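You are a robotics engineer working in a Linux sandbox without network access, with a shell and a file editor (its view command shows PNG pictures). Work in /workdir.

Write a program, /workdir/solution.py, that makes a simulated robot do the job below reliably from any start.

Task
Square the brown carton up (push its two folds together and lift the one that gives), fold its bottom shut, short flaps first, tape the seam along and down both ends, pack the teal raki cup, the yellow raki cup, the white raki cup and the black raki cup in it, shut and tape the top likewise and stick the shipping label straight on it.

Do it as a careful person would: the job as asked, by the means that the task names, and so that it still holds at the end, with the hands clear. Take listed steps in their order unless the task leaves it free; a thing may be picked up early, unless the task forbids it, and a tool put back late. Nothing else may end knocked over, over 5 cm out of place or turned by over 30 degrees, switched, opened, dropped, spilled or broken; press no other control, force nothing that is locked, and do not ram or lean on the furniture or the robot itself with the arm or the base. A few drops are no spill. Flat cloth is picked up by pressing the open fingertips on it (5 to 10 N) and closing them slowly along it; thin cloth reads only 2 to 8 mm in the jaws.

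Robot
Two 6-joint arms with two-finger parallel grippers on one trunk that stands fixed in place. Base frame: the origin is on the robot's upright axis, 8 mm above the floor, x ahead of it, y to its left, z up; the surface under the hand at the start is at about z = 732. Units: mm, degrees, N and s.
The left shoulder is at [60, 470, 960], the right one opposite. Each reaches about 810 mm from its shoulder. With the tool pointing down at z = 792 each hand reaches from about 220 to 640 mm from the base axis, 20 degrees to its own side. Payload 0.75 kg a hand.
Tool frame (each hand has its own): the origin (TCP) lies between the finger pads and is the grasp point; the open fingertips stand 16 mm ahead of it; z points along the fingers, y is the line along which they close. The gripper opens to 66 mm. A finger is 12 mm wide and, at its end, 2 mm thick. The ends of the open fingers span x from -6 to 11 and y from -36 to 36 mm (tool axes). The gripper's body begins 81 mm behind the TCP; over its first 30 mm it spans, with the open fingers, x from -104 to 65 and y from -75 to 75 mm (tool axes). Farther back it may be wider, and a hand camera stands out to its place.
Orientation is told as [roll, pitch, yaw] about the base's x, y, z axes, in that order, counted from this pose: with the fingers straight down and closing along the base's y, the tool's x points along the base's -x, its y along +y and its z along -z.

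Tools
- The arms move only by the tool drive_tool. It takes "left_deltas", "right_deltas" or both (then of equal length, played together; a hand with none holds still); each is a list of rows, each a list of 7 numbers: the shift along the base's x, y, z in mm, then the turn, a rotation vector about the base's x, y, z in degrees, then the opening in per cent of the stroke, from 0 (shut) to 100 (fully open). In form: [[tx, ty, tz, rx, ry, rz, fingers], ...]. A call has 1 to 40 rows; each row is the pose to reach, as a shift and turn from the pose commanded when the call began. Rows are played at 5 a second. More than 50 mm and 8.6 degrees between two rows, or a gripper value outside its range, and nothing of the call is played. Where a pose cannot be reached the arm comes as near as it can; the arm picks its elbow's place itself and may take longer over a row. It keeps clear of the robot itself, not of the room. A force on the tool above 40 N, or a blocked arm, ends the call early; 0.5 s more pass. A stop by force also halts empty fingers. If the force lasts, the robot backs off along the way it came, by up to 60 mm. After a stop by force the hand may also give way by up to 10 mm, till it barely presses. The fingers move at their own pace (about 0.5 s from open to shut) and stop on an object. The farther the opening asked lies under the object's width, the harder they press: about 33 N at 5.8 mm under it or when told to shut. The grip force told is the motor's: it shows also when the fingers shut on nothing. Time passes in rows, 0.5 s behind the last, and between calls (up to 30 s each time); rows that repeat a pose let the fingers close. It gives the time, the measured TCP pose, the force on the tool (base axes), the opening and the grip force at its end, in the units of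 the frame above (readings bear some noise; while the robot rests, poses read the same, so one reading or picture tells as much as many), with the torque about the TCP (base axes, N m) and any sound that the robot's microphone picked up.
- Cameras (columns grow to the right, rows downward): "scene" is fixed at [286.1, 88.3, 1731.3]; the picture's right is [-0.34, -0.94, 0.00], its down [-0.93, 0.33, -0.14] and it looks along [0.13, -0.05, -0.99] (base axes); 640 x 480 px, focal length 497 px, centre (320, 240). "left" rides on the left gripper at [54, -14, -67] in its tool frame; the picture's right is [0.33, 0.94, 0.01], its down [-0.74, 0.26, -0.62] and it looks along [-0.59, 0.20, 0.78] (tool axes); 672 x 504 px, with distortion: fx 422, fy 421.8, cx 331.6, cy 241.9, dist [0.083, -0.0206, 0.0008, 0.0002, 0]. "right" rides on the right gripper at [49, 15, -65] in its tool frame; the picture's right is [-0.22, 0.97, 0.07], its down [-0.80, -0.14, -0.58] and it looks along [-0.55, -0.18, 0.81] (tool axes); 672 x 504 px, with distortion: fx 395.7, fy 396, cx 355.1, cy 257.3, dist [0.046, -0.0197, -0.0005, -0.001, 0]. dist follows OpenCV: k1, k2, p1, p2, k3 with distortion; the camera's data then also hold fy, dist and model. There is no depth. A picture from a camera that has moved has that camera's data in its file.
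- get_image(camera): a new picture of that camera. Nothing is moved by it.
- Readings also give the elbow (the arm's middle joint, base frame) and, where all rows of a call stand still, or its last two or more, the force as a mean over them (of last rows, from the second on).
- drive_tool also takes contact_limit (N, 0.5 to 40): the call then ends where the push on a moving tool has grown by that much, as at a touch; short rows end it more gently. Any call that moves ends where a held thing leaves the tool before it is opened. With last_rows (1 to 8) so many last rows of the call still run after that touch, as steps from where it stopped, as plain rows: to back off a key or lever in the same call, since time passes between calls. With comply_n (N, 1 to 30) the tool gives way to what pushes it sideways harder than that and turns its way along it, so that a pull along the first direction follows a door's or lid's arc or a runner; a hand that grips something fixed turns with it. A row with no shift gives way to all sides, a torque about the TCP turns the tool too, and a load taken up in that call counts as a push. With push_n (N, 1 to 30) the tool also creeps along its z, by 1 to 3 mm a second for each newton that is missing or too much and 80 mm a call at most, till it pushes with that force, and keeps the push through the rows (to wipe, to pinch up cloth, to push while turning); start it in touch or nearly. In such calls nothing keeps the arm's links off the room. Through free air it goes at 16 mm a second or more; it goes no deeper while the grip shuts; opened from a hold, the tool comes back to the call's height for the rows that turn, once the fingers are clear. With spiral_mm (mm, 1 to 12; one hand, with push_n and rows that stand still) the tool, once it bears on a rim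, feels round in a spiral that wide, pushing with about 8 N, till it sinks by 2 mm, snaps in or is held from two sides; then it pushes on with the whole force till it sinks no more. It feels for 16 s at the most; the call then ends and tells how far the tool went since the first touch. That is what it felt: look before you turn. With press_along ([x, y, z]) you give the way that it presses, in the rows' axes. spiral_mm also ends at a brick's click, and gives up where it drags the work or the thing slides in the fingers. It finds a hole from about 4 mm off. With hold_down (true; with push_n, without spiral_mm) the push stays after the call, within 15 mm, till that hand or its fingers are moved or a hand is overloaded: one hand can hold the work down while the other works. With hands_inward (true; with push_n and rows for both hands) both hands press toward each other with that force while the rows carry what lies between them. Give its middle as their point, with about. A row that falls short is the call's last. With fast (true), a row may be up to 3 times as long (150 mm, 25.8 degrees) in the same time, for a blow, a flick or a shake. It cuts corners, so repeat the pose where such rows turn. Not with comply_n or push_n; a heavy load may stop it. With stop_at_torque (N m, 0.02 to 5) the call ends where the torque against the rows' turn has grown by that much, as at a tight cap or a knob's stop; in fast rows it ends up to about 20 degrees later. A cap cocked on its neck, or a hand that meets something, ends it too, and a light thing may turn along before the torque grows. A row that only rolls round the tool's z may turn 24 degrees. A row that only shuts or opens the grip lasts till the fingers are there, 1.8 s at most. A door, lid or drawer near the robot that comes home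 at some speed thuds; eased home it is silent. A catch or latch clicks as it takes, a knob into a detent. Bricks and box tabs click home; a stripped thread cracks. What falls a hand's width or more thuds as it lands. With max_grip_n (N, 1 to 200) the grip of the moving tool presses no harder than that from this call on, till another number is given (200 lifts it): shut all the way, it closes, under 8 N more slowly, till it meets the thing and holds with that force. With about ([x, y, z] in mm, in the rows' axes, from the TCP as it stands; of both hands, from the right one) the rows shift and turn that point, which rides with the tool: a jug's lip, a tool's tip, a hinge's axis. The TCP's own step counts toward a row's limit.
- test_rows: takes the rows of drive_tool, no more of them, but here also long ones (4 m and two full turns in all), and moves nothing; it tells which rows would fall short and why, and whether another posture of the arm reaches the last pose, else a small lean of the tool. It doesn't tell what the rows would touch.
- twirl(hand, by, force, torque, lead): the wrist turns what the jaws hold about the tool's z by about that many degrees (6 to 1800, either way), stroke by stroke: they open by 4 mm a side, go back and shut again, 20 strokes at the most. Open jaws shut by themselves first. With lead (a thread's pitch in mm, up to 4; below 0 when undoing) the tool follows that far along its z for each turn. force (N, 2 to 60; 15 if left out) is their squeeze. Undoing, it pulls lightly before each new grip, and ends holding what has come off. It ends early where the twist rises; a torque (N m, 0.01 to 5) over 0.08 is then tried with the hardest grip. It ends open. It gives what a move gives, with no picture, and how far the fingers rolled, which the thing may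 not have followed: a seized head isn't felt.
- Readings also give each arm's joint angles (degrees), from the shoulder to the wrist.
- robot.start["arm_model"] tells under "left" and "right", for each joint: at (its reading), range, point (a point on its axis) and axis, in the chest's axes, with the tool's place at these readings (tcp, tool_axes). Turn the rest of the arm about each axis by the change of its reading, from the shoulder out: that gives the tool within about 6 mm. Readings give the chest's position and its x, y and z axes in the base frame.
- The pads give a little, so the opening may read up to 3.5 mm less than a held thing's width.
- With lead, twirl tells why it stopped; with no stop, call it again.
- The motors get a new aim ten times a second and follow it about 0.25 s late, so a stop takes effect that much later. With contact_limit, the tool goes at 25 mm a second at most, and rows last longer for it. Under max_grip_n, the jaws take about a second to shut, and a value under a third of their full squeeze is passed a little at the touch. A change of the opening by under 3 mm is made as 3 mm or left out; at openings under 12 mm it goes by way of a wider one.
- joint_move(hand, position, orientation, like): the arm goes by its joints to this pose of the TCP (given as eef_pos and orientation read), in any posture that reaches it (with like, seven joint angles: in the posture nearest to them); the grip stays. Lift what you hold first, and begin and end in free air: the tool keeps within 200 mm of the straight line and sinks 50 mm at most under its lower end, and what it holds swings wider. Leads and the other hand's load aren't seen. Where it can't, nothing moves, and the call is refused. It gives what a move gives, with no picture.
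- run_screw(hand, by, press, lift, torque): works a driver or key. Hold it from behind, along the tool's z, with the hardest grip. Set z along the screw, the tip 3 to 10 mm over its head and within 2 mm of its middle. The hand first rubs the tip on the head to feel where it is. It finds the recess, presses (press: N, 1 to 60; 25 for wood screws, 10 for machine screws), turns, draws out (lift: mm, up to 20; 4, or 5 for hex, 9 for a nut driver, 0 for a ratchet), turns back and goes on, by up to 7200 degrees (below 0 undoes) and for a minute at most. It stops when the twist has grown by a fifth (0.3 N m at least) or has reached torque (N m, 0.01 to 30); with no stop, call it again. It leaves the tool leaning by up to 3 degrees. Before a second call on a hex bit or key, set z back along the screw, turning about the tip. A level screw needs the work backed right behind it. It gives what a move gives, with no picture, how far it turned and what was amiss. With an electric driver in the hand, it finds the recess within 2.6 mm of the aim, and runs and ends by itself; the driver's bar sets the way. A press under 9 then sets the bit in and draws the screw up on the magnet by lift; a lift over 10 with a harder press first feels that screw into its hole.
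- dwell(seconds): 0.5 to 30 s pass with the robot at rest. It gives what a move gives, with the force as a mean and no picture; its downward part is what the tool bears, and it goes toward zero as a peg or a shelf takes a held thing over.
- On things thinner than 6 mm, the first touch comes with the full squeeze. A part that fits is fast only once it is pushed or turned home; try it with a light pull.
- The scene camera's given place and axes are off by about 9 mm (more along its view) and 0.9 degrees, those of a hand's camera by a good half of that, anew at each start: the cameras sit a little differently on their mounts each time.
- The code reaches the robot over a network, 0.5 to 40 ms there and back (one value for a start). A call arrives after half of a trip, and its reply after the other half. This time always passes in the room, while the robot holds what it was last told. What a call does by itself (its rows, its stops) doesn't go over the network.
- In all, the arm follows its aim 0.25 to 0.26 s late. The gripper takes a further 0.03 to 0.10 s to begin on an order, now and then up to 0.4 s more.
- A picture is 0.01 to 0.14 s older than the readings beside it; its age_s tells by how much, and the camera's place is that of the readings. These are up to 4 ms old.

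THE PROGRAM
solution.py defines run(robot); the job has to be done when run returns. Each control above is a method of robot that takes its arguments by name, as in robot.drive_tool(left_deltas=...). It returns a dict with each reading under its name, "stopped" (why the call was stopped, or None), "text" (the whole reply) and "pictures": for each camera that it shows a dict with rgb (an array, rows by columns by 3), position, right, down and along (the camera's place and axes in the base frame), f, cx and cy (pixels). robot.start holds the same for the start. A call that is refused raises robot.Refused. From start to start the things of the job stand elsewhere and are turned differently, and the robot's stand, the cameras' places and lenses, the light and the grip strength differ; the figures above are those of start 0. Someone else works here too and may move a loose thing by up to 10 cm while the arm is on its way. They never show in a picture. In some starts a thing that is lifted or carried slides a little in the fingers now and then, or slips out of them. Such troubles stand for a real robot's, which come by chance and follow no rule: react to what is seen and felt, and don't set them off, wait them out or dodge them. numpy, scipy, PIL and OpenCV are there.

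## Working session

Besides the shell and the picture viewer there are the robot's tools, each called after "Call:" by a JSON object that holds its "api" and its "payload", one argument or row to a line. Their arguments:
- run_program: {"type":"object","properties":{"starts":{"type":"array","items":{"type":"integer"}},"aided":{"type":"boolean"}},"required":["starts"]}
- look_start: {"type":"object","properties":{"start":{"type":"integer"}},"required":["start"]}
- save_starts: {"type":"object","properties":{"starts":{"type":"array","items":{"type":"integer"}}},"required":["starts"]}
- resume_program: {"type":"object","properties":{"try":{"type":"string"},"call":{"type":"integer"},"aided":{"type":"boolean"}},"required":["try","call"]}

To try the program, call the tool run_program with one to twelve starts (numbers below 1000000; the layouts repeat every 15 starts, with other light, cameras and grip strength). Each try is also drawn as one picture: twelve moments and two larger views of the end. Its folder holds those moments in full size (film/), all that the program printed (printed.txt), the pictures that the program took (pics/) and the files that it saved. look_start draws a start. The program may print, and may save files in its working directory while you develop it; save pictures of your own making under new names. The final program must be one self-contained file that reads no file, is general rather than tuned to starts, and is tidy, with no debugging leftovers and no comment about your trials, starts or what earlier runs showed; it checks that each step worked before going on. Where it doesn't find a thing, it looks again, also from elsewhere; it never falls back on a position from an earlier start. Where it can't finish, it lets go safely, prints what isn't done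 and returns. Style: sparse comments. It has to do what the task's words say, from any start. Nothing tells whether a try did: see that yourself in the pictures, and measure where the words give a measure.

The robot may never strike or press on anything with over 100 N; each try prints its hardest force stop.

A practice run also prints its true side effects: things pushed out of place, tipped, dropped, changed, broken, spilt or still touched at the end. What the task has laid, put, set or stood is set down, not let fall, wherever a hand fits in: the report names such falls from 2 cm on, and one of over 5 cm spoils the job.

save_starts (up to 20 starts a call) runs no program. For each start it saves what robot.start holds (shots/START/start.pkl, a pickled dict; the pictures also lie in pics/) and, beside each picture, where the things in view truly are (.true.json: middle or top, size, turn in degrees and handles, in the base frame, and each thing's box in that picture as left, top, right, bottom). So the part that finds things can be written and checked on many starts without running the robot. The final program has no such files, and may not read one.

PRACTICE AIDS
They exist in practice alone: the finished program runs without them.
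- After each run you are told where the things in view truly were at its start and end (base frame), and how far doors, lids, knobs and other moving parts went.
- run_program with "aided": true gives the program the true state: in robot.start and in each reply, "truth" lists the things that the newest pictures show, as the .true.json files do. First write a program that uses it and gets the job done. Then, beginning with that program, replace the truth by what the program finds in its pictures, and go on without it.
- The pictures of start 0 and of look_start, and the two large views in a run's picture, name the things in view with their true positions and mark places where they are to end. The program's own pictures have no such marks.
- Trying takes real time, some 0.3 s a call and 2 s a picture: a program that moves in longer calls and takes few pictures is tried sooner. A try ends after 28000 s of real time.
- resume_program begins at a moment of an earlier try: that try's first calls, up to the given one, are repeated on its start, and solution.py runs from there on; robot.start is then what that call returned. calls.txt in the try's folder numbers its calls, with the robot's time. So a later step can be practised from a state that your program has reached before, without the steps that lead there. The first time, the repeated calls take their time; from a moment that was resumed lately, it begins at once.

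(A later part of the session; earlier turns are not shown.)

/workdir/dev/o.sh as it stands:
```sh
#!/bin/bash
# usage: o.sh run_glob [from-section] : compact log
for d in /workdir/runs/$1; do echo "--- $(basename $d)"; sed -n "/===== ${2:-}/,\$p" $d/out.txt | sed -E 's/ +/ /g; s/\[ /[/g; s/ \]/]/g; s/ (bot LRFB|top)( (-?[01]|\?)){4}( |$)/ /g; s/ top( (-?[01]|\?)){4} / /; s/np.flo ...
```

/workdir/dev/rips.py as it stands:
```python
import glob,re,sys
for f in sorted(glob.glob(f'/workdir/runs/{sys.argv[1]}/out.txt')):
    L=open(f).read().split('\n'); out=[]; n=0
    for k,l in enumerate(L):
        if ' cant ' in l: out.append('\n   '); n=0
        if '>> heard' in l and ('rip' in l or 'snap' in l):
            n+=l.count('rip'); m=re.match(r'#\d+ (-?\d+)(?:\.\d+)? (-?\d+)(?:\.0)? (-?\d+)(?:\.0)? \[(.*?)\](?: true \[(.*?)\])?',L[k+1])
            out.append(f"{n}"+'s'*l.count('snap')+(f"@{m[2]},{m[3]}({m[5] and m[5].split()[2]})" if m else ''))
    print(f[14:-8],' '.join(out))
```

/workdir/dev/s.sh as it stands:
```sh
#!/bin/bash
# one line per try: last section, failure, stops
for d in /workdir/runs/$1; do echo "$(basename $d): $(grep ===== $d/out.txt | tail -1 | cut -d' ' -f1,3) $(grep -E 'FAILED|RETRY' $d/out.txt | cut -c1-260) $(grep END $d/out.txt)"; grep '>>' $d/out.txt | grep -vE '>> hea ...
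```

Call:
{"api": "run_program", "payload": {
  "starts": [90,91,92,93,94,95,96,97],
  "aided": true
}}

```text
start 90: the program ran to its end; ended at 1986 s after 826 calls; force stops 0; side effects: none; picture: runs/106_start90/film.png
truly, at the start (base frame, mm): teal raki cup middle [612.0, 187.0, 757.0], turned 126.0 degrees; brown carton inside top [422.0, 334.0, 805.0], turned -112.0 degrees; yellow raki cup middle [536.0, -60.0, 757.0], turned 58.0 degrees; white raki cup middle [313.0, -170.0, 757.0], turned 67.0 degrees; black raki cup middle [346.0, 64.0, 757.0], turned 167.0 degrees; shipping label middle [425.0, -184.0, 807.0], turned -102.0 degrees; label feeder middle [451.0, -189.0, 769.0], turned -102.0 degrees; brown carton back bottom flap middle [331.0, 220.0, 742.0], turned to 0.0 degrees (shut 90.0, open 0.0); brown carton back wall middle [406.0, 189.0, 742.0], turned to 178.0 degrees (shut 90.0, open 0.0); brown carton right wall middle [397.0, 166.0, 736.0], turned to 2.0 degrees (shut 90.0, open 0.0); brown carton back top flap middle [482.0, 158.0, 742.0], turned to 0.0 degrees (shut 90.0, open 0.0); brown carton right top flap middle [469.0, 137.0, 736.0], turned to -0.0 degrees (shut 90.0, open 0.0); brown carton front bottom flap middle [384.0, 349.0, 734.0], turned to 0.0 degrees (shut 90.0, open 0.0); brown carton left bottom flap middle [397.0, 371.0, 740.0], turned to 0.0 degrees (shut 90.0, open 0.0); brown carton left wall middle [469.0, 342.0, 740.0], turned to 2.0 degrees (shut 90.0, open 0.0); brown carton front top flap middle [534.0, 288.0, 734.0], turned to 0.0 degrees (shut 90.0, open 0.0)
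truly, at the end (base frame, mm): brown carton middle [480.0, 31.0, 779.0], turned -130.0 degrees; shipping label middle [445.0, 64.0, 827.0], turned -40.0 degrees; red tape gun middle [480.0, 522.0, 761.0], turned 59.0 degrees; blue t-shirt middle [509.0, -494.0, 758.0], its own corners (two of the hem, then the upper outer ends) [[454.0, -517.0, 737.0], [479.0, -470.0, 734.0], [519.0, -527.0, 733.0], [506.0, -348.0, 739.0]], the middle of its top edge [548.0, -455.0, 734.0], 20% lying open; slate slab middle [426.0, 798.0, 744.0], turned -89.0 degrees
truly, parts that move: brown carton back bottom flap turns from 90 (shut) to 0 (open) degrees: 0 at the start, -9 to 90.3 on the way, 90 at the end; brown carton back wall turns from 90 (shut) to 0 (open) degrees: 178 at the start, 45 to 178 on the way, 90.4 at the end; brown carton right wall turns from 90 (shut) to 0 (open) degrees: 2 at the start, 2 to 91.6 on the way, 89.6 at the end; brown carton back top flap turns from 90 (shut) to 0 (open) degrees: 0 at the start, -1.8 to 90.3 on the way, 90.2 at the end; brown carton right top flap turns from 90 (shut) to 0 (open) degrees: -0 at the start, -0.1 to 105.7 on the way, 90 at the end; brown carton front bottom flap turns from 90 (shut) to 0 (open) degrees: 0 at the start, 0 to 90.3 on the way, 90 at the end; brown carton left bottom flap turns from 90 (shut) to 0 (open) degrees: 0 at the start, 0 to 106.7 on the way, 89.7 at the end; brown carton left wall turns from 90 (shut) to 0 (open) degrees: 2 at the start, 2 to 135 on the way, 89.6 at the end

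start 91: the program ran to its end; ended at 1857 s after 812 calls; force stops 0; side effects: none; picture: runs/106_start91/film.png
truly, at the start (base frame, mm): teal raki cup middle [432.0, -163.0, 759.0], turned 63.0 degrees; brown carton inside top [460.0, 289.0, 808.0], turned -108.0 degrees; yellow raki cup middle [378.0, 8.0, 759.0], turned -8.0 degrees; white raki cup middle [311.0, -171.0, 759.0], turned 150.0 degrees; black raki cup middle [465.0, -69.0, 759.0], turned 8.0 degrees; shipping label middle [581.0, -146.0, 809.0], turned -113.0 degrees; brown carton back bottom flap middle [378.0, 168.0, 745.0], turned to 0.0 degrees (shut 90.0, open 0.0); brown carton right bottom flap middle [374.0, 143.0, 738.0], turned to -0.0 degrees (shut 90.0, open 0.0); brown carton back wall middle [456.0, 143.0, 745.0], turned to 178.0 degrees (shut 90.0, open 0.0); brown carton right wall middle [448.0, 119.0, 738.0], turned to 2.0 degrees (shut 90.0, open 0.0); label feeder middle [605.0, -157.0, 772.0], turned -113.0 degrees; brown carton front bottom flap middle [421.0, 301.0, 736.0], turned to 0.0 degrees (shut 90.0, open 0.0); brown carton left bottom flap middle [432.0, 324.0, 742.0], turned to 0.0 degrees (shut 90.0, open 0.0); brown carton back top flap middle [533.0, 119.0, 745.0], turned to 0.0 degrees (shut 90.0, open 0.0); brown carton left wall middle [506.0, 301.0, 742.0], turned to 2.0 degrees (shut 90.0, open 0.0); brown carton front top flap middle [576.0, 252.0, 736.0], turned to 0.0 degrees (shut 90.0, open 0.0)
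truly, at the end (base frame, mm): brown carton middle [473.0, 22.0, 782.0], turned -132.0 degrees; shipping label middle [444.0, 52.0, 829.0], turned -41.0 degrees; red tape gun middle [429.0, 492.0, 763.0], turned 17.0 degrees; blue t-shirt middle [566.0, -540.0, 761.0], its own corners (two of the hem, then the upper outer ends) [[512.0, -567.0, 740.0], [535.0, -519.0, 736.0], [577.0, -573.0, 735.0], [555.0, -395.0, 741.0]], the middle of its top edge [603.0, -500.0, 736.0], 20% lying open
truly, parts that move: brown carton back bottom flap turns from 90 (shut) to 0 (open) degrees: 0 at the start, -7.3 to 90.3 on the way, 90 at the end; brown carton right bottom flap turns from 90 (shut) to 0 (open) degrees: -0 at the start, -0 to 107 on the way, 89.7 at the end; brown carton back wall turns from 90 (shut) to 0 (open) degrees: 178 at the start, 45 to 178 on the way, 90.4 at the end; brown carton right wall turns from 90 (shut) to 0 (open) degrees: 2 at the start, 2 to 91.9 on the way, 89.6 at the end; brown carton front bottom flap turns from 90 (shut) to 0 (open) degrees: 0 at the start, -0.2 to 90.3 on the way, 90 at the end; brown carton left bottom flap turns from 90 (shut) to 0 (open) degrees: 0 at the start, 0 to 105.9 on the way, 89.7 at the end; brown carton back top flap turns from 90 (shut) to 0 (open) degrees: 0 at the start, -3.5 to 90.3 on the way, 90.2 at the end; brown carton left wall turns from 90 (shut) to 0 (open) degrees: 2 at the start, 2 to 135 on the way, 89.6 at the end

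start 92: the program ran to its end; ended at 2165 s after 968 calls; force stops 0; side effects: none; picture: runs/106_start92/film.png
truly, at the start (base frame, mm): teal raki cup middle [293.0, -21.0, 759.0], turned 92.0 degrees; brown carton inside top [313.0, 206.0, 807.0], turned -17.0 degrees; yellow raki cup middle [289.0, 56.0, 759.0], turned -7.0 degrees; white raki cup middle [538.0, -15.0, 759.0], turned -163.0 degrees; black raki cup middle [279.0, -201.0, 759.0], turned -142.0 degrees; shipping label middle [467.0, -158.0, 809.0], turned -69.0 degrees; brown carton back bottom flap middle [435.0, 126.0, 744.0], turned to 0.0 degrees (shut 90.0, open 0.0); brown carton back wall middle [459.0, 204.0, 744.0], turned to 178.0 degrees (shut 90.0, open 0.0); brown carton front bottom flap middle [301.0, 166.0, 735.0], turned to -0.0 degrees (shut 90.0, open 0.0); brown carton left bottom flap middle [278.0, 177.0, 742.0], turned to 0.0 degrees (shut 90.0, open 0.0); brown carton left wall middle [301.0, 252.0, 742.0], turned to 2.0 degrees (shut 90.0, open 0.0); brown carton right bottom flap middle [460.0, 123.0, 738.0], turned to -0.0 degrees (shut 90.0, open 0.0); brown carton back top flap middle [482.0, 282.0, 744.0], turned to 0.0 degrees (shut 90.0, open 0.0); label feeder middle [491.0, -148.0, 771.0], turned -69.0 degrees; brown carton front top flap middle [348.0, 322.0, 735.0], turned to -0.0 degrees (shut 90.0, open 0.0); brown carton left top flap middle [323.0, 326.0, 742.0], turned to 0.0 degrees (shut 90.0, open 0.0)
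truly, at the end (base frame, mm): shipping label middle [447.0, 65.0, 829.0], turned -41.0 degrees; blue t-shirt middle [401.0, -504.0, 760.0], its own corners (two of the hem, then the upper outer ends) [[345.0, -524.0, 739.0], [373.0, -479.0, 735.0], [408.0, -538.0, 735.0], [408.0, -359.0, 741.0]], the middle of its top edge [443.0, -469.0, 735.0], 20% lying open; red tape gun middle [445.0, 454.0, 763.0], turned -43.0 degrees; slate slab middle [410.0, 790.0, 746.0], turned -93.0 degrees; loop handle middle [489.0, 806.0, 773.0], turned 1.0 degrees
truly, parts that move: brown carton back bottom flap turns from 90 (shut) to 0 (open) degrees: 0 at the start, -9.8 to 90.3 on the way, 89.9 at the end; brown carton back wall turns from 90 (shut) to 0 (open) degrees: 178 at the start, 45 to 178 on the way, 90.3 at the end; brown carton front bottom flap turns from 90 (shut) to 0 (open) degrees: -0 at the start, -0.6 to 90.3 on the way, 90 at the end; brown carton left bottom flap turns from 90 (shut) to 0 (open) degrees: 0 at the start, 0 to 103.2 on the way, 89.7 at the end; brown carton left wall turns from 90 (shut) to 0 (open) degrees: 2 at the start, 2 to 135 on the way, 89.7 at the end; brown carton right bottom flap turns from 90 (shut) to 0 (open) degrees: -0 at the start, -0.1 to 103.1 on the way, 89.7 at the end; brown carton back top flap turns from 90 (shut) to 0 (open) degrees: 0 at the start, -1.6 to 90.3 on the way, 90.2 at the end; brown carton front top flap turns from 90 (shut) to 0 (open) degrees: -0 at the start, -11.6 to 90.3 on the way, 90.3 at the end

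start 93: the program ran to its end; ended at 1877 s after 828 calls; force stops 0; side effects: none; picture: runs/106_start93/film.png
truly, at the start (base frame, mm): brown carton middle [471.0, 156.0, 741.0], turned -95.0 degrees; teal raki cup middle [430.0, -141.0, 765.0], turned 25.0 degrees; brown carton inside top [432.0, 160.0, 813.0], turned -95.0 degrees; yellow raki cup middle [452.0, -264.0, 765.0], turned 112.0 degrees; white raki cup middle [488.0, -180.0, 765.0], turned 62.0 degrees; black raki cup middle [478.0, -359.0, 765.0], turned 111.0 degrees; shipping label middle [593.0, -312.0, 815.0], turned -50.0 degrees; label feeder middle [613.0, -295.0, 777.0], turned -50.0 degrees; brown carton back bottom flap middle [377.0, 25.0, 750.0], turned to 0.0 degrees (shut 90.0, open 0.0); brown carton front bottom flap middle [390.0, 164.0, 741.0], turned to -0.0 degrees (shut 90.0, open 0.0); brown carton left bottom flap middle [397.0, 189.0, 748.0], turned to 0.0 degrees (shut 90.0, open 0.0); brown carton back wall middle [458.0, 17.0, 750.0], turned to 178.0 degrees (shut 90.0, open 0.0); brown carton right wall middle [456.0, -8.0, 744.0], turned to 2.0 degrees (shut 90.0, open 0.0); brown carton left wall middle [474.0, 181.0, 748.0], turned to 2.0 degrees (shut 90.0, open 0.0); brown carton right top flap middle [533.0, -15.0, 744.0], turned to -0.0 degrees (shut 90.0, open 0.0); brown carton back top flap middle [539.0, 9.0, 750.0], turned to 0.0 degrees (shut 90.0, open 0.0)
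truly, at the end (base frame, mm): brown carton middle [480.0, 26.0, 787.0], turned -133.0 degrees; shipping label middle [448.0, 57.0, 835.0], turned -42.0 degrees; red tape gun middle [478.0, 382.0, 769.0], turned 9.0 degrees; blue t-shirt middle [614.0, -647.0, 766.0], its own corners (two of the hem, then the upper outer ends) [[562.0, -676.0, 745.0], [582.0, -627.0, 741.0], [627.0, -679.0, 741.0], [595.0, -502.0, 747.0]], the middle of its top edge [649.0, -605.0, 741.0], 20% lying open
truly, parts that move: brown carton back bottom flap turns from 90 (shut) to 0 (open) degrees: 0 at the start, -8.3 to 90.3 on the way, 90 at the end; brown carton front bottom flap turns from 90 (shut) to 0 (open) degrees: -0 at the start, -0 to 90.3 on the way, 90 at the end; brown carton left bottom flap turns from 90 (shut) to 0 (open) degrees: 0 at the start, 0 to 105.6 on the way, 89.7 at the end; brown carton back wall turns from 90 (shut) to 0 (open) degrees: 178 at the start, 45 to 178 on the way, 90.2 at the end; brown carton right wall turns from 90 (shut) to 0 (open) degrees: 2 at the start, 2 to 135 on the way, 89.8 at the end; brown carton left wall turns from 90 (shut) to 0 (open) degrees: 2 at the start, 2 to 135 on the way, 89.8 at the end; brown carton right top flap turns from 90 (shut) to 0 (open) degrees: -0 at the start, -0.1 to 105.7 on the way, 90 at the end; brown carton back top flap turns from 90 (shut) to 0 (open) degrees: 0 at the start, -7.4 to 90.3 on the way, 90.2 at the end

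start 94: the program ran to its end; ended at 1507 s after 663 calls; force stops 0; side effects: none; picture: runs/106_start94/film.png
truly, at the start (base frame, mm): teal raki cup middle [313.0, -239.0, 757.0], turned 135.0 degrees; brown carton inside top [322.0, 150.0, 805.0], turned -87.0 degrees; yellow raki cup middle [393.0, -349.0, 757.0], turned -101.0 degrees; white raki cup middle [561.0, -103.0, 757.0], turned 135.0 degrees; black raki cup middle [435.0, -173.0, 757.0], turned -135.0 degrees; shipping label middle [575.0, -321.0, 807.0], turned -57.0 degrees; brown carton back bottom flap middle [289.0, 8.0, 743.0], turned to 0.0 degrees (shut 90.0, open 0.0); brown carton right wall middle [371.0, -13.0, 736.0], turned to 2.0 degrees (shut 90.0, open 0.0); brown carton back wall middle [370.0, 12.0, 743.0], turned to 178.0 degrees (shut 90.0, open 0.0); label feeder middle [597.0, -307.0, 769.0], turned -57.0 degrees; brown carton front bottom flap middle [281.0, 148.0, 734.0], turned to 0.0 degrees (shut 90.0, open 0.0); brown carton left bottom flap middle [283.0, 173.0, 740.0], turned to 0.0 degrees (shut 90.0, open 0.0); brown carton right top flap middle [449.0, -8.0, 736.0], turned to -0.0 degrees (shut 90.0, open 0.0); brown carton left wall middle [361.0, 177.0, 740.0], turned to 2.0 degrees (shut 90.0, open 0.0); brown carton back top flap middle [451.0, 17.0, 743.0], turned to 0.0 degrees (shut 90.0, open 0.0); brown carton front top flap middle [443.0, 157.0, 734.0], turned to 0.0 degrees (shut 90.0, open 0.0)
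truly, at the end (base frame, mm): brown carton middle [594.0, 402.0, 848.0], turned -170.0 degrees; teal raki cup middle [375.0, -242.0, 757.0], turned 143.0 degrees; brown carton inside top [607.0, 331.0, 888.0], turned -170.0 degrees; yellow raki cup middle [393.0, -349.0, 757.0], turned -101.0 degrees; white raki cup middle [557.0, -138.0, 757.0], turned 122.0 degrees; black raki cup middle [474.0, -220.0, 757.0], turned -128.0 degrees; shipping label middle [575.0, -321.0, 807.0], turned -57.0 degrees; clay leaf middle [352.0, 567.0, 760.0], turned -56.0 degrees; clay rosette middle [304.0, 622.0, 760.0], turned -105.0 degrees; loop handle middle [424.0, 578.0, 771.0], turned -17.0 degrees; clay rosette middle [283.0, 657.0, 760.0], turned -84.0 degrees; slate slab middle [366.0, 623.0, 744.0], turned -84.0 degrees; clay leaf middle [361.0, 666.0, 760.0], turned -84.0 degrees; red tape gun middle [443.0, 417.0, 761.0], turned 27.0 degrees; brown carton right bottom flap middle [544.0, 319.0, 890.0], turned to 89.7 degrees (shut 90.0, open 0.0); brown carton right wall middle [509.0, 314.0, 848.0], turned to 87.8 degrees (shut 90.0, open 0.0)
truly, parts that move: brown carton back bottom flap turns from 90 (shut) to 0 (open) degrees: 0 at the start, -11 to 90.3 on the way, 89.8 at the end; brown carton right wall turns from 90 (shut) to 0 (open) degrees: 2 at the start, 2 to 92.1 on the way, 87.8 at the end; brown carton back wall turns from 90 (shut) to 0 (open) degrees: 178 at the start, 45 to 178 on the way, 92.2 at the end; brown carton front bottom flap turns from 90 (shut) to 0 (open) degrees: 0 at the start, 0 to 90.3 on the way, 89.8 at the end; brown carton left bottom flap turns from 90 (shut) to 0 (open) degrees: 0 at the start, 0 to 103.4 on the way,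 89.7 at the end; brown carton right top flap turns from 90 (shut) to 0 (open) degrees: -0 at the start, -0 to 1.2 on the way, 1.2 at the end; brown carton left wall turns from 90 (shut) to 0 (open) degrees: 2 at the start, 2 to 135 on the way, 87.8 at the end; brown carton back top flap turns from 90 (shut) to 0 (open) degrees: 0 at the start, -6.6 to 1.5 on the way, -4.9 at the end

start 95: the program ran to its end; ended at 2094 s after 919 calls; force stops 0; side effects: none; picture: runs/106_start95/film.png
truly, at the start (base frame, mm): teal raki cup middle [298.0, -161.0, 764.0], turned 113.0 degrees; brown carton inside top [340.0, -22.0, 812.0], turned 21.0 degrees; yellow raki cup middle [400.0, -148.0, 764.0], turned -28.0 degrees; white raki cup middle [349.0, -213.0, 764.0], turned 1.0 degrees; black raki cup middle [569.0, -76.0, 764.0], turned 83.0 degrees; shipping label middle [517.0, -218.0, 814.0], turned -75.0 degrees; brown carton left wall middle [302.0, 6.0, 746.0], turned to 2.0 degrees (shut 90.0, open 0.0); brown carton left top flap middle [274.0, 78.0, 746.0], turned to 0.0 degrees (shut 90.0, open 0.0); brown carton front top flap middle [296.0, 91.0, 740.0], turned to -0.0 degrees (shut 90.0, open 0.0); brown carton left bottom flap middle [330.0, -67.0, 746.0], turned to 0.0 degrees (shut 90.0, open 0.0); brown carton front bottom flap middle [355.0, -61.0, 740.0], turned to -0.0 degrees (shut 90.0, open 0.0); label feeder middle [542.0, -211.0, 776.0], turned -75.0 degrees; brown carton back wall middle [456.0, 65.0, 749.0], turned to 178.0 degrees (shut 90.0, open 0.0); brown carton back top flap middle [427.0, 141.0, 749.0], turned to 0.0 degrees (shut 90.0, open 0.0); brown carton back bottom flap middle [485.0, -11.0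, 749.0], turned to 0.0 degrees (shut 90.0, open 0.0); blue t-shirt middle [499.0, -577.0, 765.0], its own corners (two of the hem, then the upper outer ends) [[446.0, -605.0, 744.0], [467.0, -556.0, 740.0], [511.0, -610.0, 739.0], [485.0, -432.0, 745.0]], the middle of its top edge [535.0, -536.0, 740.0], 20% lying open
truly, at the end (base frame, mm): shipping label middle [448.0, 57.0, 833.0], turned -42.0 degrees; red tape gun middle [393.0, 368.0, 767.0], turned -32.0 degrees; blue t-shirt middle [499.0, -577.0, 765.0], its own corners (two of the hem, then the upper outer ends) [[446.0, -605.0, 744.0], [467.0, -556.0, 740.0], [511.0, -610.0, 739.0], [485.0, -432.0, 745.0]], the middle of its top edge [535.0, -536.0, 740.0], 20% lying open; slate slab middle [322.0, 706.0, 751.0], turned -85.0 degrees
truly, parts that move: brown carton left wall turns from 90 (shut) to 0 (open) degrees: 2 at the start, 2 to 135 on the way, 89.1 at the end; brown carton left top flap turns from 90 (shut) to 0 (open) degrees: 0 at the start, 0 to 103.6 on the way, 89.9 at the end; brown carton front top flap turns from 90 (shut) to 0 (open) degrees: -0 at the start, -11.1 to 90.3 on the way, 90.3 at the end; brown carton left bottom flap turns from 90 (shut) to 0 (open) degrees: 0 at the start, 0 to 104.5 on the way, 89.7 at the end; brown carton front bottom flap turns from 90 (shut) to 0 (open) degrees: -0 at the start, -0.1 to 90.3 on the way, 90 at the end; brown carton back wall turns from 90 (shut) to 0 (open) degrees: 178 at the start, 45 to 178 on the way, 90.9 at the end; brown carton back top flap turns from 90 (shut) to 0 (open) degrees: 0 at the start, -18.5 to 90.3 on the way, 90.2 at the end; brown carton back bottom flap turns from 90 (shut) to 0 (open) degrees: 0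 at the start, -13.5 to 90.3 on the way, 90 at the end

start 96: the program ran to its end; ended at 1865 s after 838 calls; force stops 0; side effects: none; picture: runs/106_start96/film.png
truly, at the start (base frame, mm): brown carton middle [390.0, 214.0, 749.0], turned -59.0 degrees; teal raki cup middle [431.0, -74.0, 773.0], turned -154.0 degrees; brown carton inside top [356.0, 194.0, 821.0], turned -59.0 degrees; yellow raki cup middle [589.0, -26.0, 773.0], turned -177.0 degrees; white raki cup middle [358.0, -27.0, 773.0], turned 64.0 degrees; black raki cup middle [519.0, -14.0, 773.0], turned 145.0 degrees; shipping label middle [560.0, -167.0, 823.0], turned -120.0 degrees; brown carton left wall middle [377.0, 236.0, 756.0], turned to 2.0 degrees (shut 90.0, open 0.0); brown carton left bottom flap middle [311.0, 195.0, 756.0], turned to 0.0 degrees (shut 90.0, open 0.0); brown carton front bottom flap middle [320.0, 172.0, 749.0], turned to -0.0 degrees (shut 90.0, open 0.0); brown carton left top flap middle [443.0, 276.0, 756.0], turned to 0.0 degrees (shut 90.0, open 0.0); brown carton front top flap middle [459.0, 257.0, 749.0], turned to -0.0 degrees (shut 90.0, open 0.0); brown carton back wall middle [463.0, 95.0, 758.0], turned to 178.0 degrees (shut 90.0, open 0.0); brown carton back bottom flap middle [394.0, 53.0, 758.0], turned to 0.0 degrees (shut 90.0, open 0.0); brown carton back top flap middle [532.0, 137.0, 758.0], turned to 0.0 degrees (shut 90.0, open 0.0); label feeder middle [583.0, -180.0, 785.0], turned -120.0 degrees
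truly, at the end (base frame, mm): brown carton middle [478.0, 30.0, 795.0], turned -132.0 degrees; shipping label middle [446.0, 60.0, 843.0], turned -41.0 degrees; blue t-shirt middle [509.0, -532.0, 774.0], its own corners (two of the hem, then the upper outer ends) [[454.0, -555.0, 753.0], [479.0, -509.0, 749.0], [518.0, -566.0, 749.0], [507.0, -386.0, 755.0]], the middle of its top edge [548.0, -494.0, 749.0], 20% lying open; clay rosette middle [359.0, 719.0, 777.0], turned -90.0 degrees; red tape gun middle [502.0, 512.0, 776.0], turned -5.0 degrees; slate slab middle [437.0, 760.0, 760.0], turned -90.0 degrees
truly, parts that move: brown carton left wall turns from 90 (shut) to 0 (open) degrees: 2 at the start, 2 to 135 on the way, 89.4 at the end; brown carton left bottom flap turns from 90 (shut) to 0 (open) degrees: 0 at the start, 0 to 104.9 on the way, 89.7 at the end; brown carton front bottom flap turns from 90 (shut) to 0 (open) degrees: -0 at the start, -0 to 90.3 on the way, 90 at the end; brown carton left top flap turns from 90 (shut) to 0 (open) degrees: 0 at the start, 0 to 104.5 on the way, 89.9 at the end; brown carton front top flap turns from 90 (shut) to 0 (open) degrees: -0 at the start, -12.4 to 90.3 on the way, 90.3 at the end; brown carton back wall turns from 90 (shut) to 0 (open) degrees: 178 at the start, 45 to 178 on the way, 90.6 at the end; brown carton back bottom flap turns from 90 (shut) to 0 (open) degrees: 0 at the start, -10.4 to 90.3 on the way, 90 at the end; brown carton back top flap turns from 90 (shut) to 0 (open) degrees: 0 at the start, -8.5 to 90.3 on the way, 90.2 at the end

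start 97: the program ran to its end; ended at 3793 s after 1471 calls; force stops 0; side effects: none; picture: runs/106_start97/film.png
truly, at the start (base frame, mm): brown carton middle [472.0, 71.0, 751.0], turned -90.0 degrees; teal raki cup middle [374.0, -305.0, 774.0], turned -58.0 degrees; brown carton inside top [432.0, 71.0, 823.0], turned -90.0 degrees; yellow raki cup middle [446.0, -394.0, 774.0], turned 70.0 degrees; white raki cup middle [393.0, -216.0, 774.0], turned 126.0 degrees; black raki cup middle [278.0, -176.0, 774.0], turned 14.0 degrees; shipping label middle [570.0, -307.0, 825.0], turned -116.0 degrees; brown carton left bottom flap middle [394.0, 96.0, 758.0], turned to 0.0 degrees (shut 90.0, open 0.0); brown carton front bottom flap middle [390.0, 70.0, 751.0], turned to 0.0 degrees (shut 90.0, open 0.0); brown carton left wall middle [472.0, 96.0, 758.0], turned to 2.0 degrees (shut 90.0, open 0.0); brown carton back bottom flap middle [391.0, -69.0, 760.0], turned to 0.0 degrees (shut 90.0, open 0.0); brown carton back wall middle [473.0, -69.0, 760.0], turned to 178.0 degrees (shut 90.0, open 0.0); label feeder middle [594.0, -319.0, 787.0], turned -116.0 degrees; brown carton right wall middle [473.0, -94.0, 754.0], turned to 2.0 degrees (shut 90.0, open 0.0); brown carton left top flap middle [549.0, 97.0, 758.0], turned to 0.0 degrees (shut 90.0, open 0.0); brown carton front top flap middle [553.0, 71.0, 751.0], turned to 0.0 degrees (shut 90.0, open 0.0)
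truly, at the end (base frame, mm): brown carton middle [478.0, 75.0, 751.0], turned -110.0 degrees; teal raki cup middle [374.0, -305.0, 774.0], turned -58.0 degrees; brown carton inside top [441.0, 89.0, 823.0], turned -110.0 degrees; yellow raki cup middle [446.0, -394.0, 774.0], turned 70.0 degrees; white raki cup middle [393.0, -216.0, 774.0], turned 126.0 degrees; black raki cup middle [278.0, -280.0, 774.0], turned 25.0 degrees; shipping label middle [570.0, -307.0, 825.0], turned -116.0 degrees; slate slab middle [434.0, 576.0, 762.0], turned -92.0 degrees; red tape gun middle [455.0, 391.0, 779.0], turned 10.0 degrees; blue t-shirt middle [442.0, -719.0, 776.0], its own corners (two of the hem, then the upper outer ends) [[386.0, -739.0, 755.0], [414.0, -694.0, 751.0], [450.0, -753.0, 751.0], [447.0, -573.0, 757.0]], the middle of its top edge [483.0, -683.0, 751.0], 20% lying open; label feeder middle [594.0, -319.0, 787.0], turned -116.0 degrees
truly, parts that move: brown carton left bottom flap turns from 90 (shut) to 0 (open) degrees: 0 at the start, 0 to 0.5 on the way, 0.2 at the end; brown carton front bottom flap turns from 90 (shut) to 0 (open) degrees: 0 at the start, -0.1 to 0.1 on the way, 0.1 at the end; brown carton left wall turns from 90 (shut) to 0 (open) degrees: 2 at the start, 2 to 103.6 on the way, 11.4 at the end; brown carton back bottom flap turns from 90 (shut) to 0 (open) degrees: 0 at the start, 0 to 0 on the way, 0 at the end; brown carton back wall turns from 90 (shut) to 0 (open) degrees: 178 at the start, 76.4 to 178 on the way, 168.6 at the end; brown carton right wall turns from 90 (shut) to 0 (open) degrees: 2 at the start, 2 to 103.6 on the way, 11.4 at the end; brown carton left top flap turns from 90 (shut) to 0 (open) degrees: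 0 at the start, 0 to 0 on the way, -0 at the end; brown carton front top flap turns from 90 (shut) to 0 (open) degrees: 0 at the start, 0 to 0 on the way, 0 at the end
```

```bash
cd /workdir && dev/s.sh '106_*' | cut -c1-220; python dev/rips.py '106_*'
```

```text
106_start90: #824 rest  #826 END t 1985.7 cpu 118
106_start91: #810 rest  #812 END t 1856.6 cpu 120
106_start92: #966 rest #738 RETRY stopped in row 4 (left hand): the held thing left the tool; the commanded pose is now the measured one ['tape2093', 'present_gun2066', 'reach501', 'go488', 'play425'] #968 END t 2165.1 c
#738 >> stopped in row 4 (left hand): the held thing left the tool; the commanded pose is now the measured one
106_start93: #826 rest #638 RETRY stopped in row 12 (left hand): the held thing left the tool; the commanded pose is now the measured one ['tape2093', 'present_gun2064', 'take_gun1744', 'move439', 'play425'] #828 END t 1
#638 >> stopped in row 12 (left hand): the held thing left the tool; the commanded pose is now the measured one
#751 >> right hand out of reach, approached as far as the arm can: row 28 (row 28: the arm can't take that pose from this posture; short by 16.0 mm and 2.0 degrees)
106_start94: #355 tape #466 RETRY the tape does not lie all along the seam ['tape2100']
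#502 RETRY the left hand has no room to work ['tape2093', 'present_gun2066', 'reach500', 'choose394']
#539 RETRY the left hand has no room to work ['tape2093', 'present_gun2066', 'reach500', 'choose394']
#576 RETRY the left hand has no room to work ['tape2093', 'present_gun2066', 'reach500', 'choose394']
#614 RETRY stopped in row 8 (left hand): the held thing left the tool; the commanded pose is now the measured one ['tape2093', 'present_gun2064', 'take_gun1744', 'move439', 'play425']
#650 RETRY the left hand has no room to work ['tape2093', 'present_gun2066', 'reach500', 'choose394']
#663 FAILED the left hand has no room to work #663 END t 1506.9 cpu 116
#607 >> left hand out of reach, approached as far as the arm can: row 17 (row 17: the arm can't take that pose from this posture; short by 20.0 mm and 2.0 degrees)
#614 >> stopped in row 8 (left hand): the held thing left the tool; the commanded pose is now the measured one
106_start95: #917 rest  #919 END t 2093.8 cpu 118
106_start96: #836 rest  #838 END t 1864.9 cpu 108
106_start97: #114 square #188 RETRY the left hand cannot reach [595. 313. 932.] ['set_up1911', 'square1873', 'move436']
#446 RETRY the carton does not stand where it should ['set_up1919']
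#701 RETRY the carton does not stand where it should ['set_up1919']
#956 RETRY the carton does not stand where it should ['set_up1919']
#1212 RETRY the carton does not stand where it should ['set_up1919']
#1468 RETRY the carton does not stand where it should ['set_up1919']
#1471 FAILED the carton does not stand where it should #1471 END t 3792.9 cpu 241
106_start90 
    1@-40,-29(-41.) 5@12,-20(14.) 8 12 15 16@-23,66(-37.) 17@-27,66(-42.) 17s@-29,45(-37.) 
    1@-40,-29(-42.) 5@12,-20(13.) 8 12 15 16@-23,66(-35.) 17@-27,66(-42.) 17s@-29,45(-38.)
106_start91 
    1@-40,-29(-44.) 5@12,-20(14.) 9 12 15 16@-23,66(-39.) 17@-27,66(-43.) 17s@-29,40(-38.) 
    1@-40,-29(-45.) 4@12,-20(14.) 8 12 14 16@-23,66(-41.) 17s@-30,66(-51.) 17s@-32,35(-40.)
106_start92 
    1@-40,-29(-41.) 5@12,-20(13.) 8 13 15 16@-23,66(-33.) 17@-30,66(-41.) 17s@-32,45(-39.) 
    1@-40,-29(-41.) 5@12,-20(13.) 8 12 15 16@-23,66(-35.) 17@-30,66(-45.) 17s@-32,45(-39.)
106_start93 
    1@-40,-29(-48.) 5@12,-20(14.) 8 12 15 16@-23,66(-39.) 17@-27,66(-47.) 17s@-29,35(-40.) 
    1@-40,-29(-44.) 4@12,-20(14.) 7 12 14 15@-23,66(-36.) 16@-27,66(-45.) 16s@-29,35(-38.)
106_start94 
    1@-25,-29(-43.) 4@12,-20(-30.) 4s 5 6s@-23,66(-14.) 7s
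106_start95 
    1@-40,-29(-40.) 4@12,-20(14.) 8 13 15 16@-23,66(-31.) 16s@-32,35(-33.) 
    1@-40,-29(-41.) 5@12,-20(14.) 8 13 15 16@-23,66(-35.) 17@-30,66(-44.) 17s@-32,45(-39.)
106_start96 
    1@-40,-29(-42.) 5@12,-20(13.) 8 13 15 16@-23,66(-33.) 17@-30,66(-41.) 17s@-32,45(-39.) 
    1@-40,-29(-42.) 4@12,-20(12.) 7 12 14 15@-23,66(-34.) 16@-27,66(-42.) 16s@-29,45(-37.)
106_start97 
```

```bash
cd /workdir; dev/o.sh '106_start97' square | head -24 | cut -c1-190; dev/o.sh '106_start94' tape | head -24 | cut -c1-170
```

```text
--- 106_start97
#114 ===== square t 226.7
#114 squaring [469 73.7 -89] -11.807273867555494 ((3.399777989675912), array([455., 80., -118]))
#118 spot black 1 [275 -174 751][0 0 0] 0.46 [-0.7 -0.7 -0.2 0]
#120 grasp black cup right 5.0
#130 spot gun 1 [410 253 780][0 0 15] 0.34 [-2.6 1.3 -0.2 0.9]
#132 grasp tape gun left 21.7
#139 laid 0 [-1.2 1.7 -1.8]
#141 drag [469 73.7 -89] [455 80 -118] [-60 -80 9 200 80 9] 6 6
#147 dragged wall ? 2 178 [468 75 750][0 0 -119] L e[5 6 0] F[0 1 4] w0 R e[4 1 3] F[5 0 4] w0
#163 carton [431 16 757][90 0 -119] 2 [0 0 0 0] 0.99 off[-0.3 -0.4 0 0 0.1 0.6] true 2 [-0 0 0 0.4]
#169 close in 0.99
#181 crack [8.5 0.2 8.4 329.9 8.1] 25.3
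#188 RETRY the left hand cannot reach [595 313 932] ['set_up1911', 'square1873', 'move436']
#205 carton [459 35 808][90 0 -110] 48 [0 0 0 0] 0.96 off[-0.7 0 1.7 -0.1 0.1 0.6] true 48 [0.1 0 0 0.4]
#211 close in 0.99
#244 carton [452 15 786][90 0 -110] 2 [0 0 0 0] 0.92 off[-0.5 0.9 17.8 0.2 -0 0.4] true 11 [0 -0 0 0]
#250 close in 0.94
#284 carton [452 15 786][90 0 -110] 2 [0 0 0 0] 0.92 off[-0.1 1.4 17.8 0.2 -0 0.4] true 11 [0 -0 0 0]
#290 close in 0.94
#323 carton [452 15 786][90 0 -110] 2 [0 0 0 0] 0.92 off[-0.5 1.5 17.8 0.2 -0 0.4] true 11 [0 -0 0 0]
#329 close in 0.95
#364 carton [452 15 786][90 0 -110] 2 [0 0 0 0] 0.92 off[-0.4 1.4 17.8 0.2 -0 0.3] true 11 [0 -0 0 0]
#370 close in 0.95
--- 106_start94
#355 ===== tape t 812.2
#360 spot gun 1 [350 355 761][0 0 23] 0.29 [0.6 0.1 0.3 0.5]
#367 spot gun 2 [350 355 761][0 0 23] 0.48 [0.7 0.5 0.3 0.2]
#371 spot gun 1 [350 354 761][0 0 24] 0.3 [0.7 -0.8 0.3 0.7]
#373 grasp tape gun left 21.7
#383 grip x45 y-1 z-10 p38.8 1.59 x42 y2 z-1 p44.4
#392 carton [397 79 848][0 0 -133] 89 [48 87 48 87] 0.94 off[0.1 -1.6 0.5 0 -0 0.4] true 90 [48.9 86.8 48.4 86.8]
#392 cant [5 5 5 5 -2.5]
#398 pressed wall 90 90 90 bot LRFB 90 90 90 90 [337 135 848][-90 0 -134] R e[-1 0 2] F[-2 -1 15] w38
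#399 -122 -40 -29 [-122 3 -41] true [-119 2 -48] lean-28 F [0 5 -6] [395 83 -134 90 90]
#400 -110 -40 -29 [-106 -4 -38] true [-110 -8 -50] lean-26 F [-4 -9 -3] [396 84 -134 90 90]
#401 -110 -40 -29 [-106 -4 -38] true [-111 -6 -51] lean-25 F [-4 -8 -4] [396 84 -134 90 90]
#402 -110 -37 -29 [-104 -1 -36] true [-111 -4 -50] lean-25 F [-3 -4 -6] [396 84 -134 90 90]
#403 -108.12383008899144 -34 -29 [-103 0 -36] true [-111 -2 -50] lean-24 F [-3 -6 -5] [396 84 -134 90 90]
#404 -107.47428946346216 -31 -29 [-102 1 -34] true [-109 -4 -48] lean-24 F [-3 -5 -5] [396 84 -134 90 90]
#405 -106.34706008104811 -28 -29 [-101 0 -31] true [-111 -4 -47] lean-23 F [-3 -5 -5] [396 84 -134 90 90]
(rip) #406 -105.39199807319443 -25 -29 [-101 0 -28] true [-110 -4 -43] lean-23 F [-3 -4 -6] [396 84 -134 90 90]
#407 -104.84332900070632 -20 -29 [-101 1 -24] true [-111 -6 -40] lean-23 F [-4 -3 -6] [396 84 -134 90 90]
(rip, rip, rip) #408 -88 12 -20 [-99 12 -15] true [-111 4 -30] lean-14 F [-1 -7 -3] [396 84 -134 90 90]
(snap) #411 side top ? -0 ? -5 [353 150 848][-90 0 -132] R e[-1 0 2] F[0 0 17] w0
(rip) #415 >> heard: rip, snap
#415 110 -23 66 [80 -3 -12] true [-133 2 -14] lean68 F [-1 1 2] [551 205 -142 88 90]
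#416 110 -27 66 [74 -4 -15] true [-137 0 -18] lean68 F [-0 -1 2] [551 205 -142 88 90]
```

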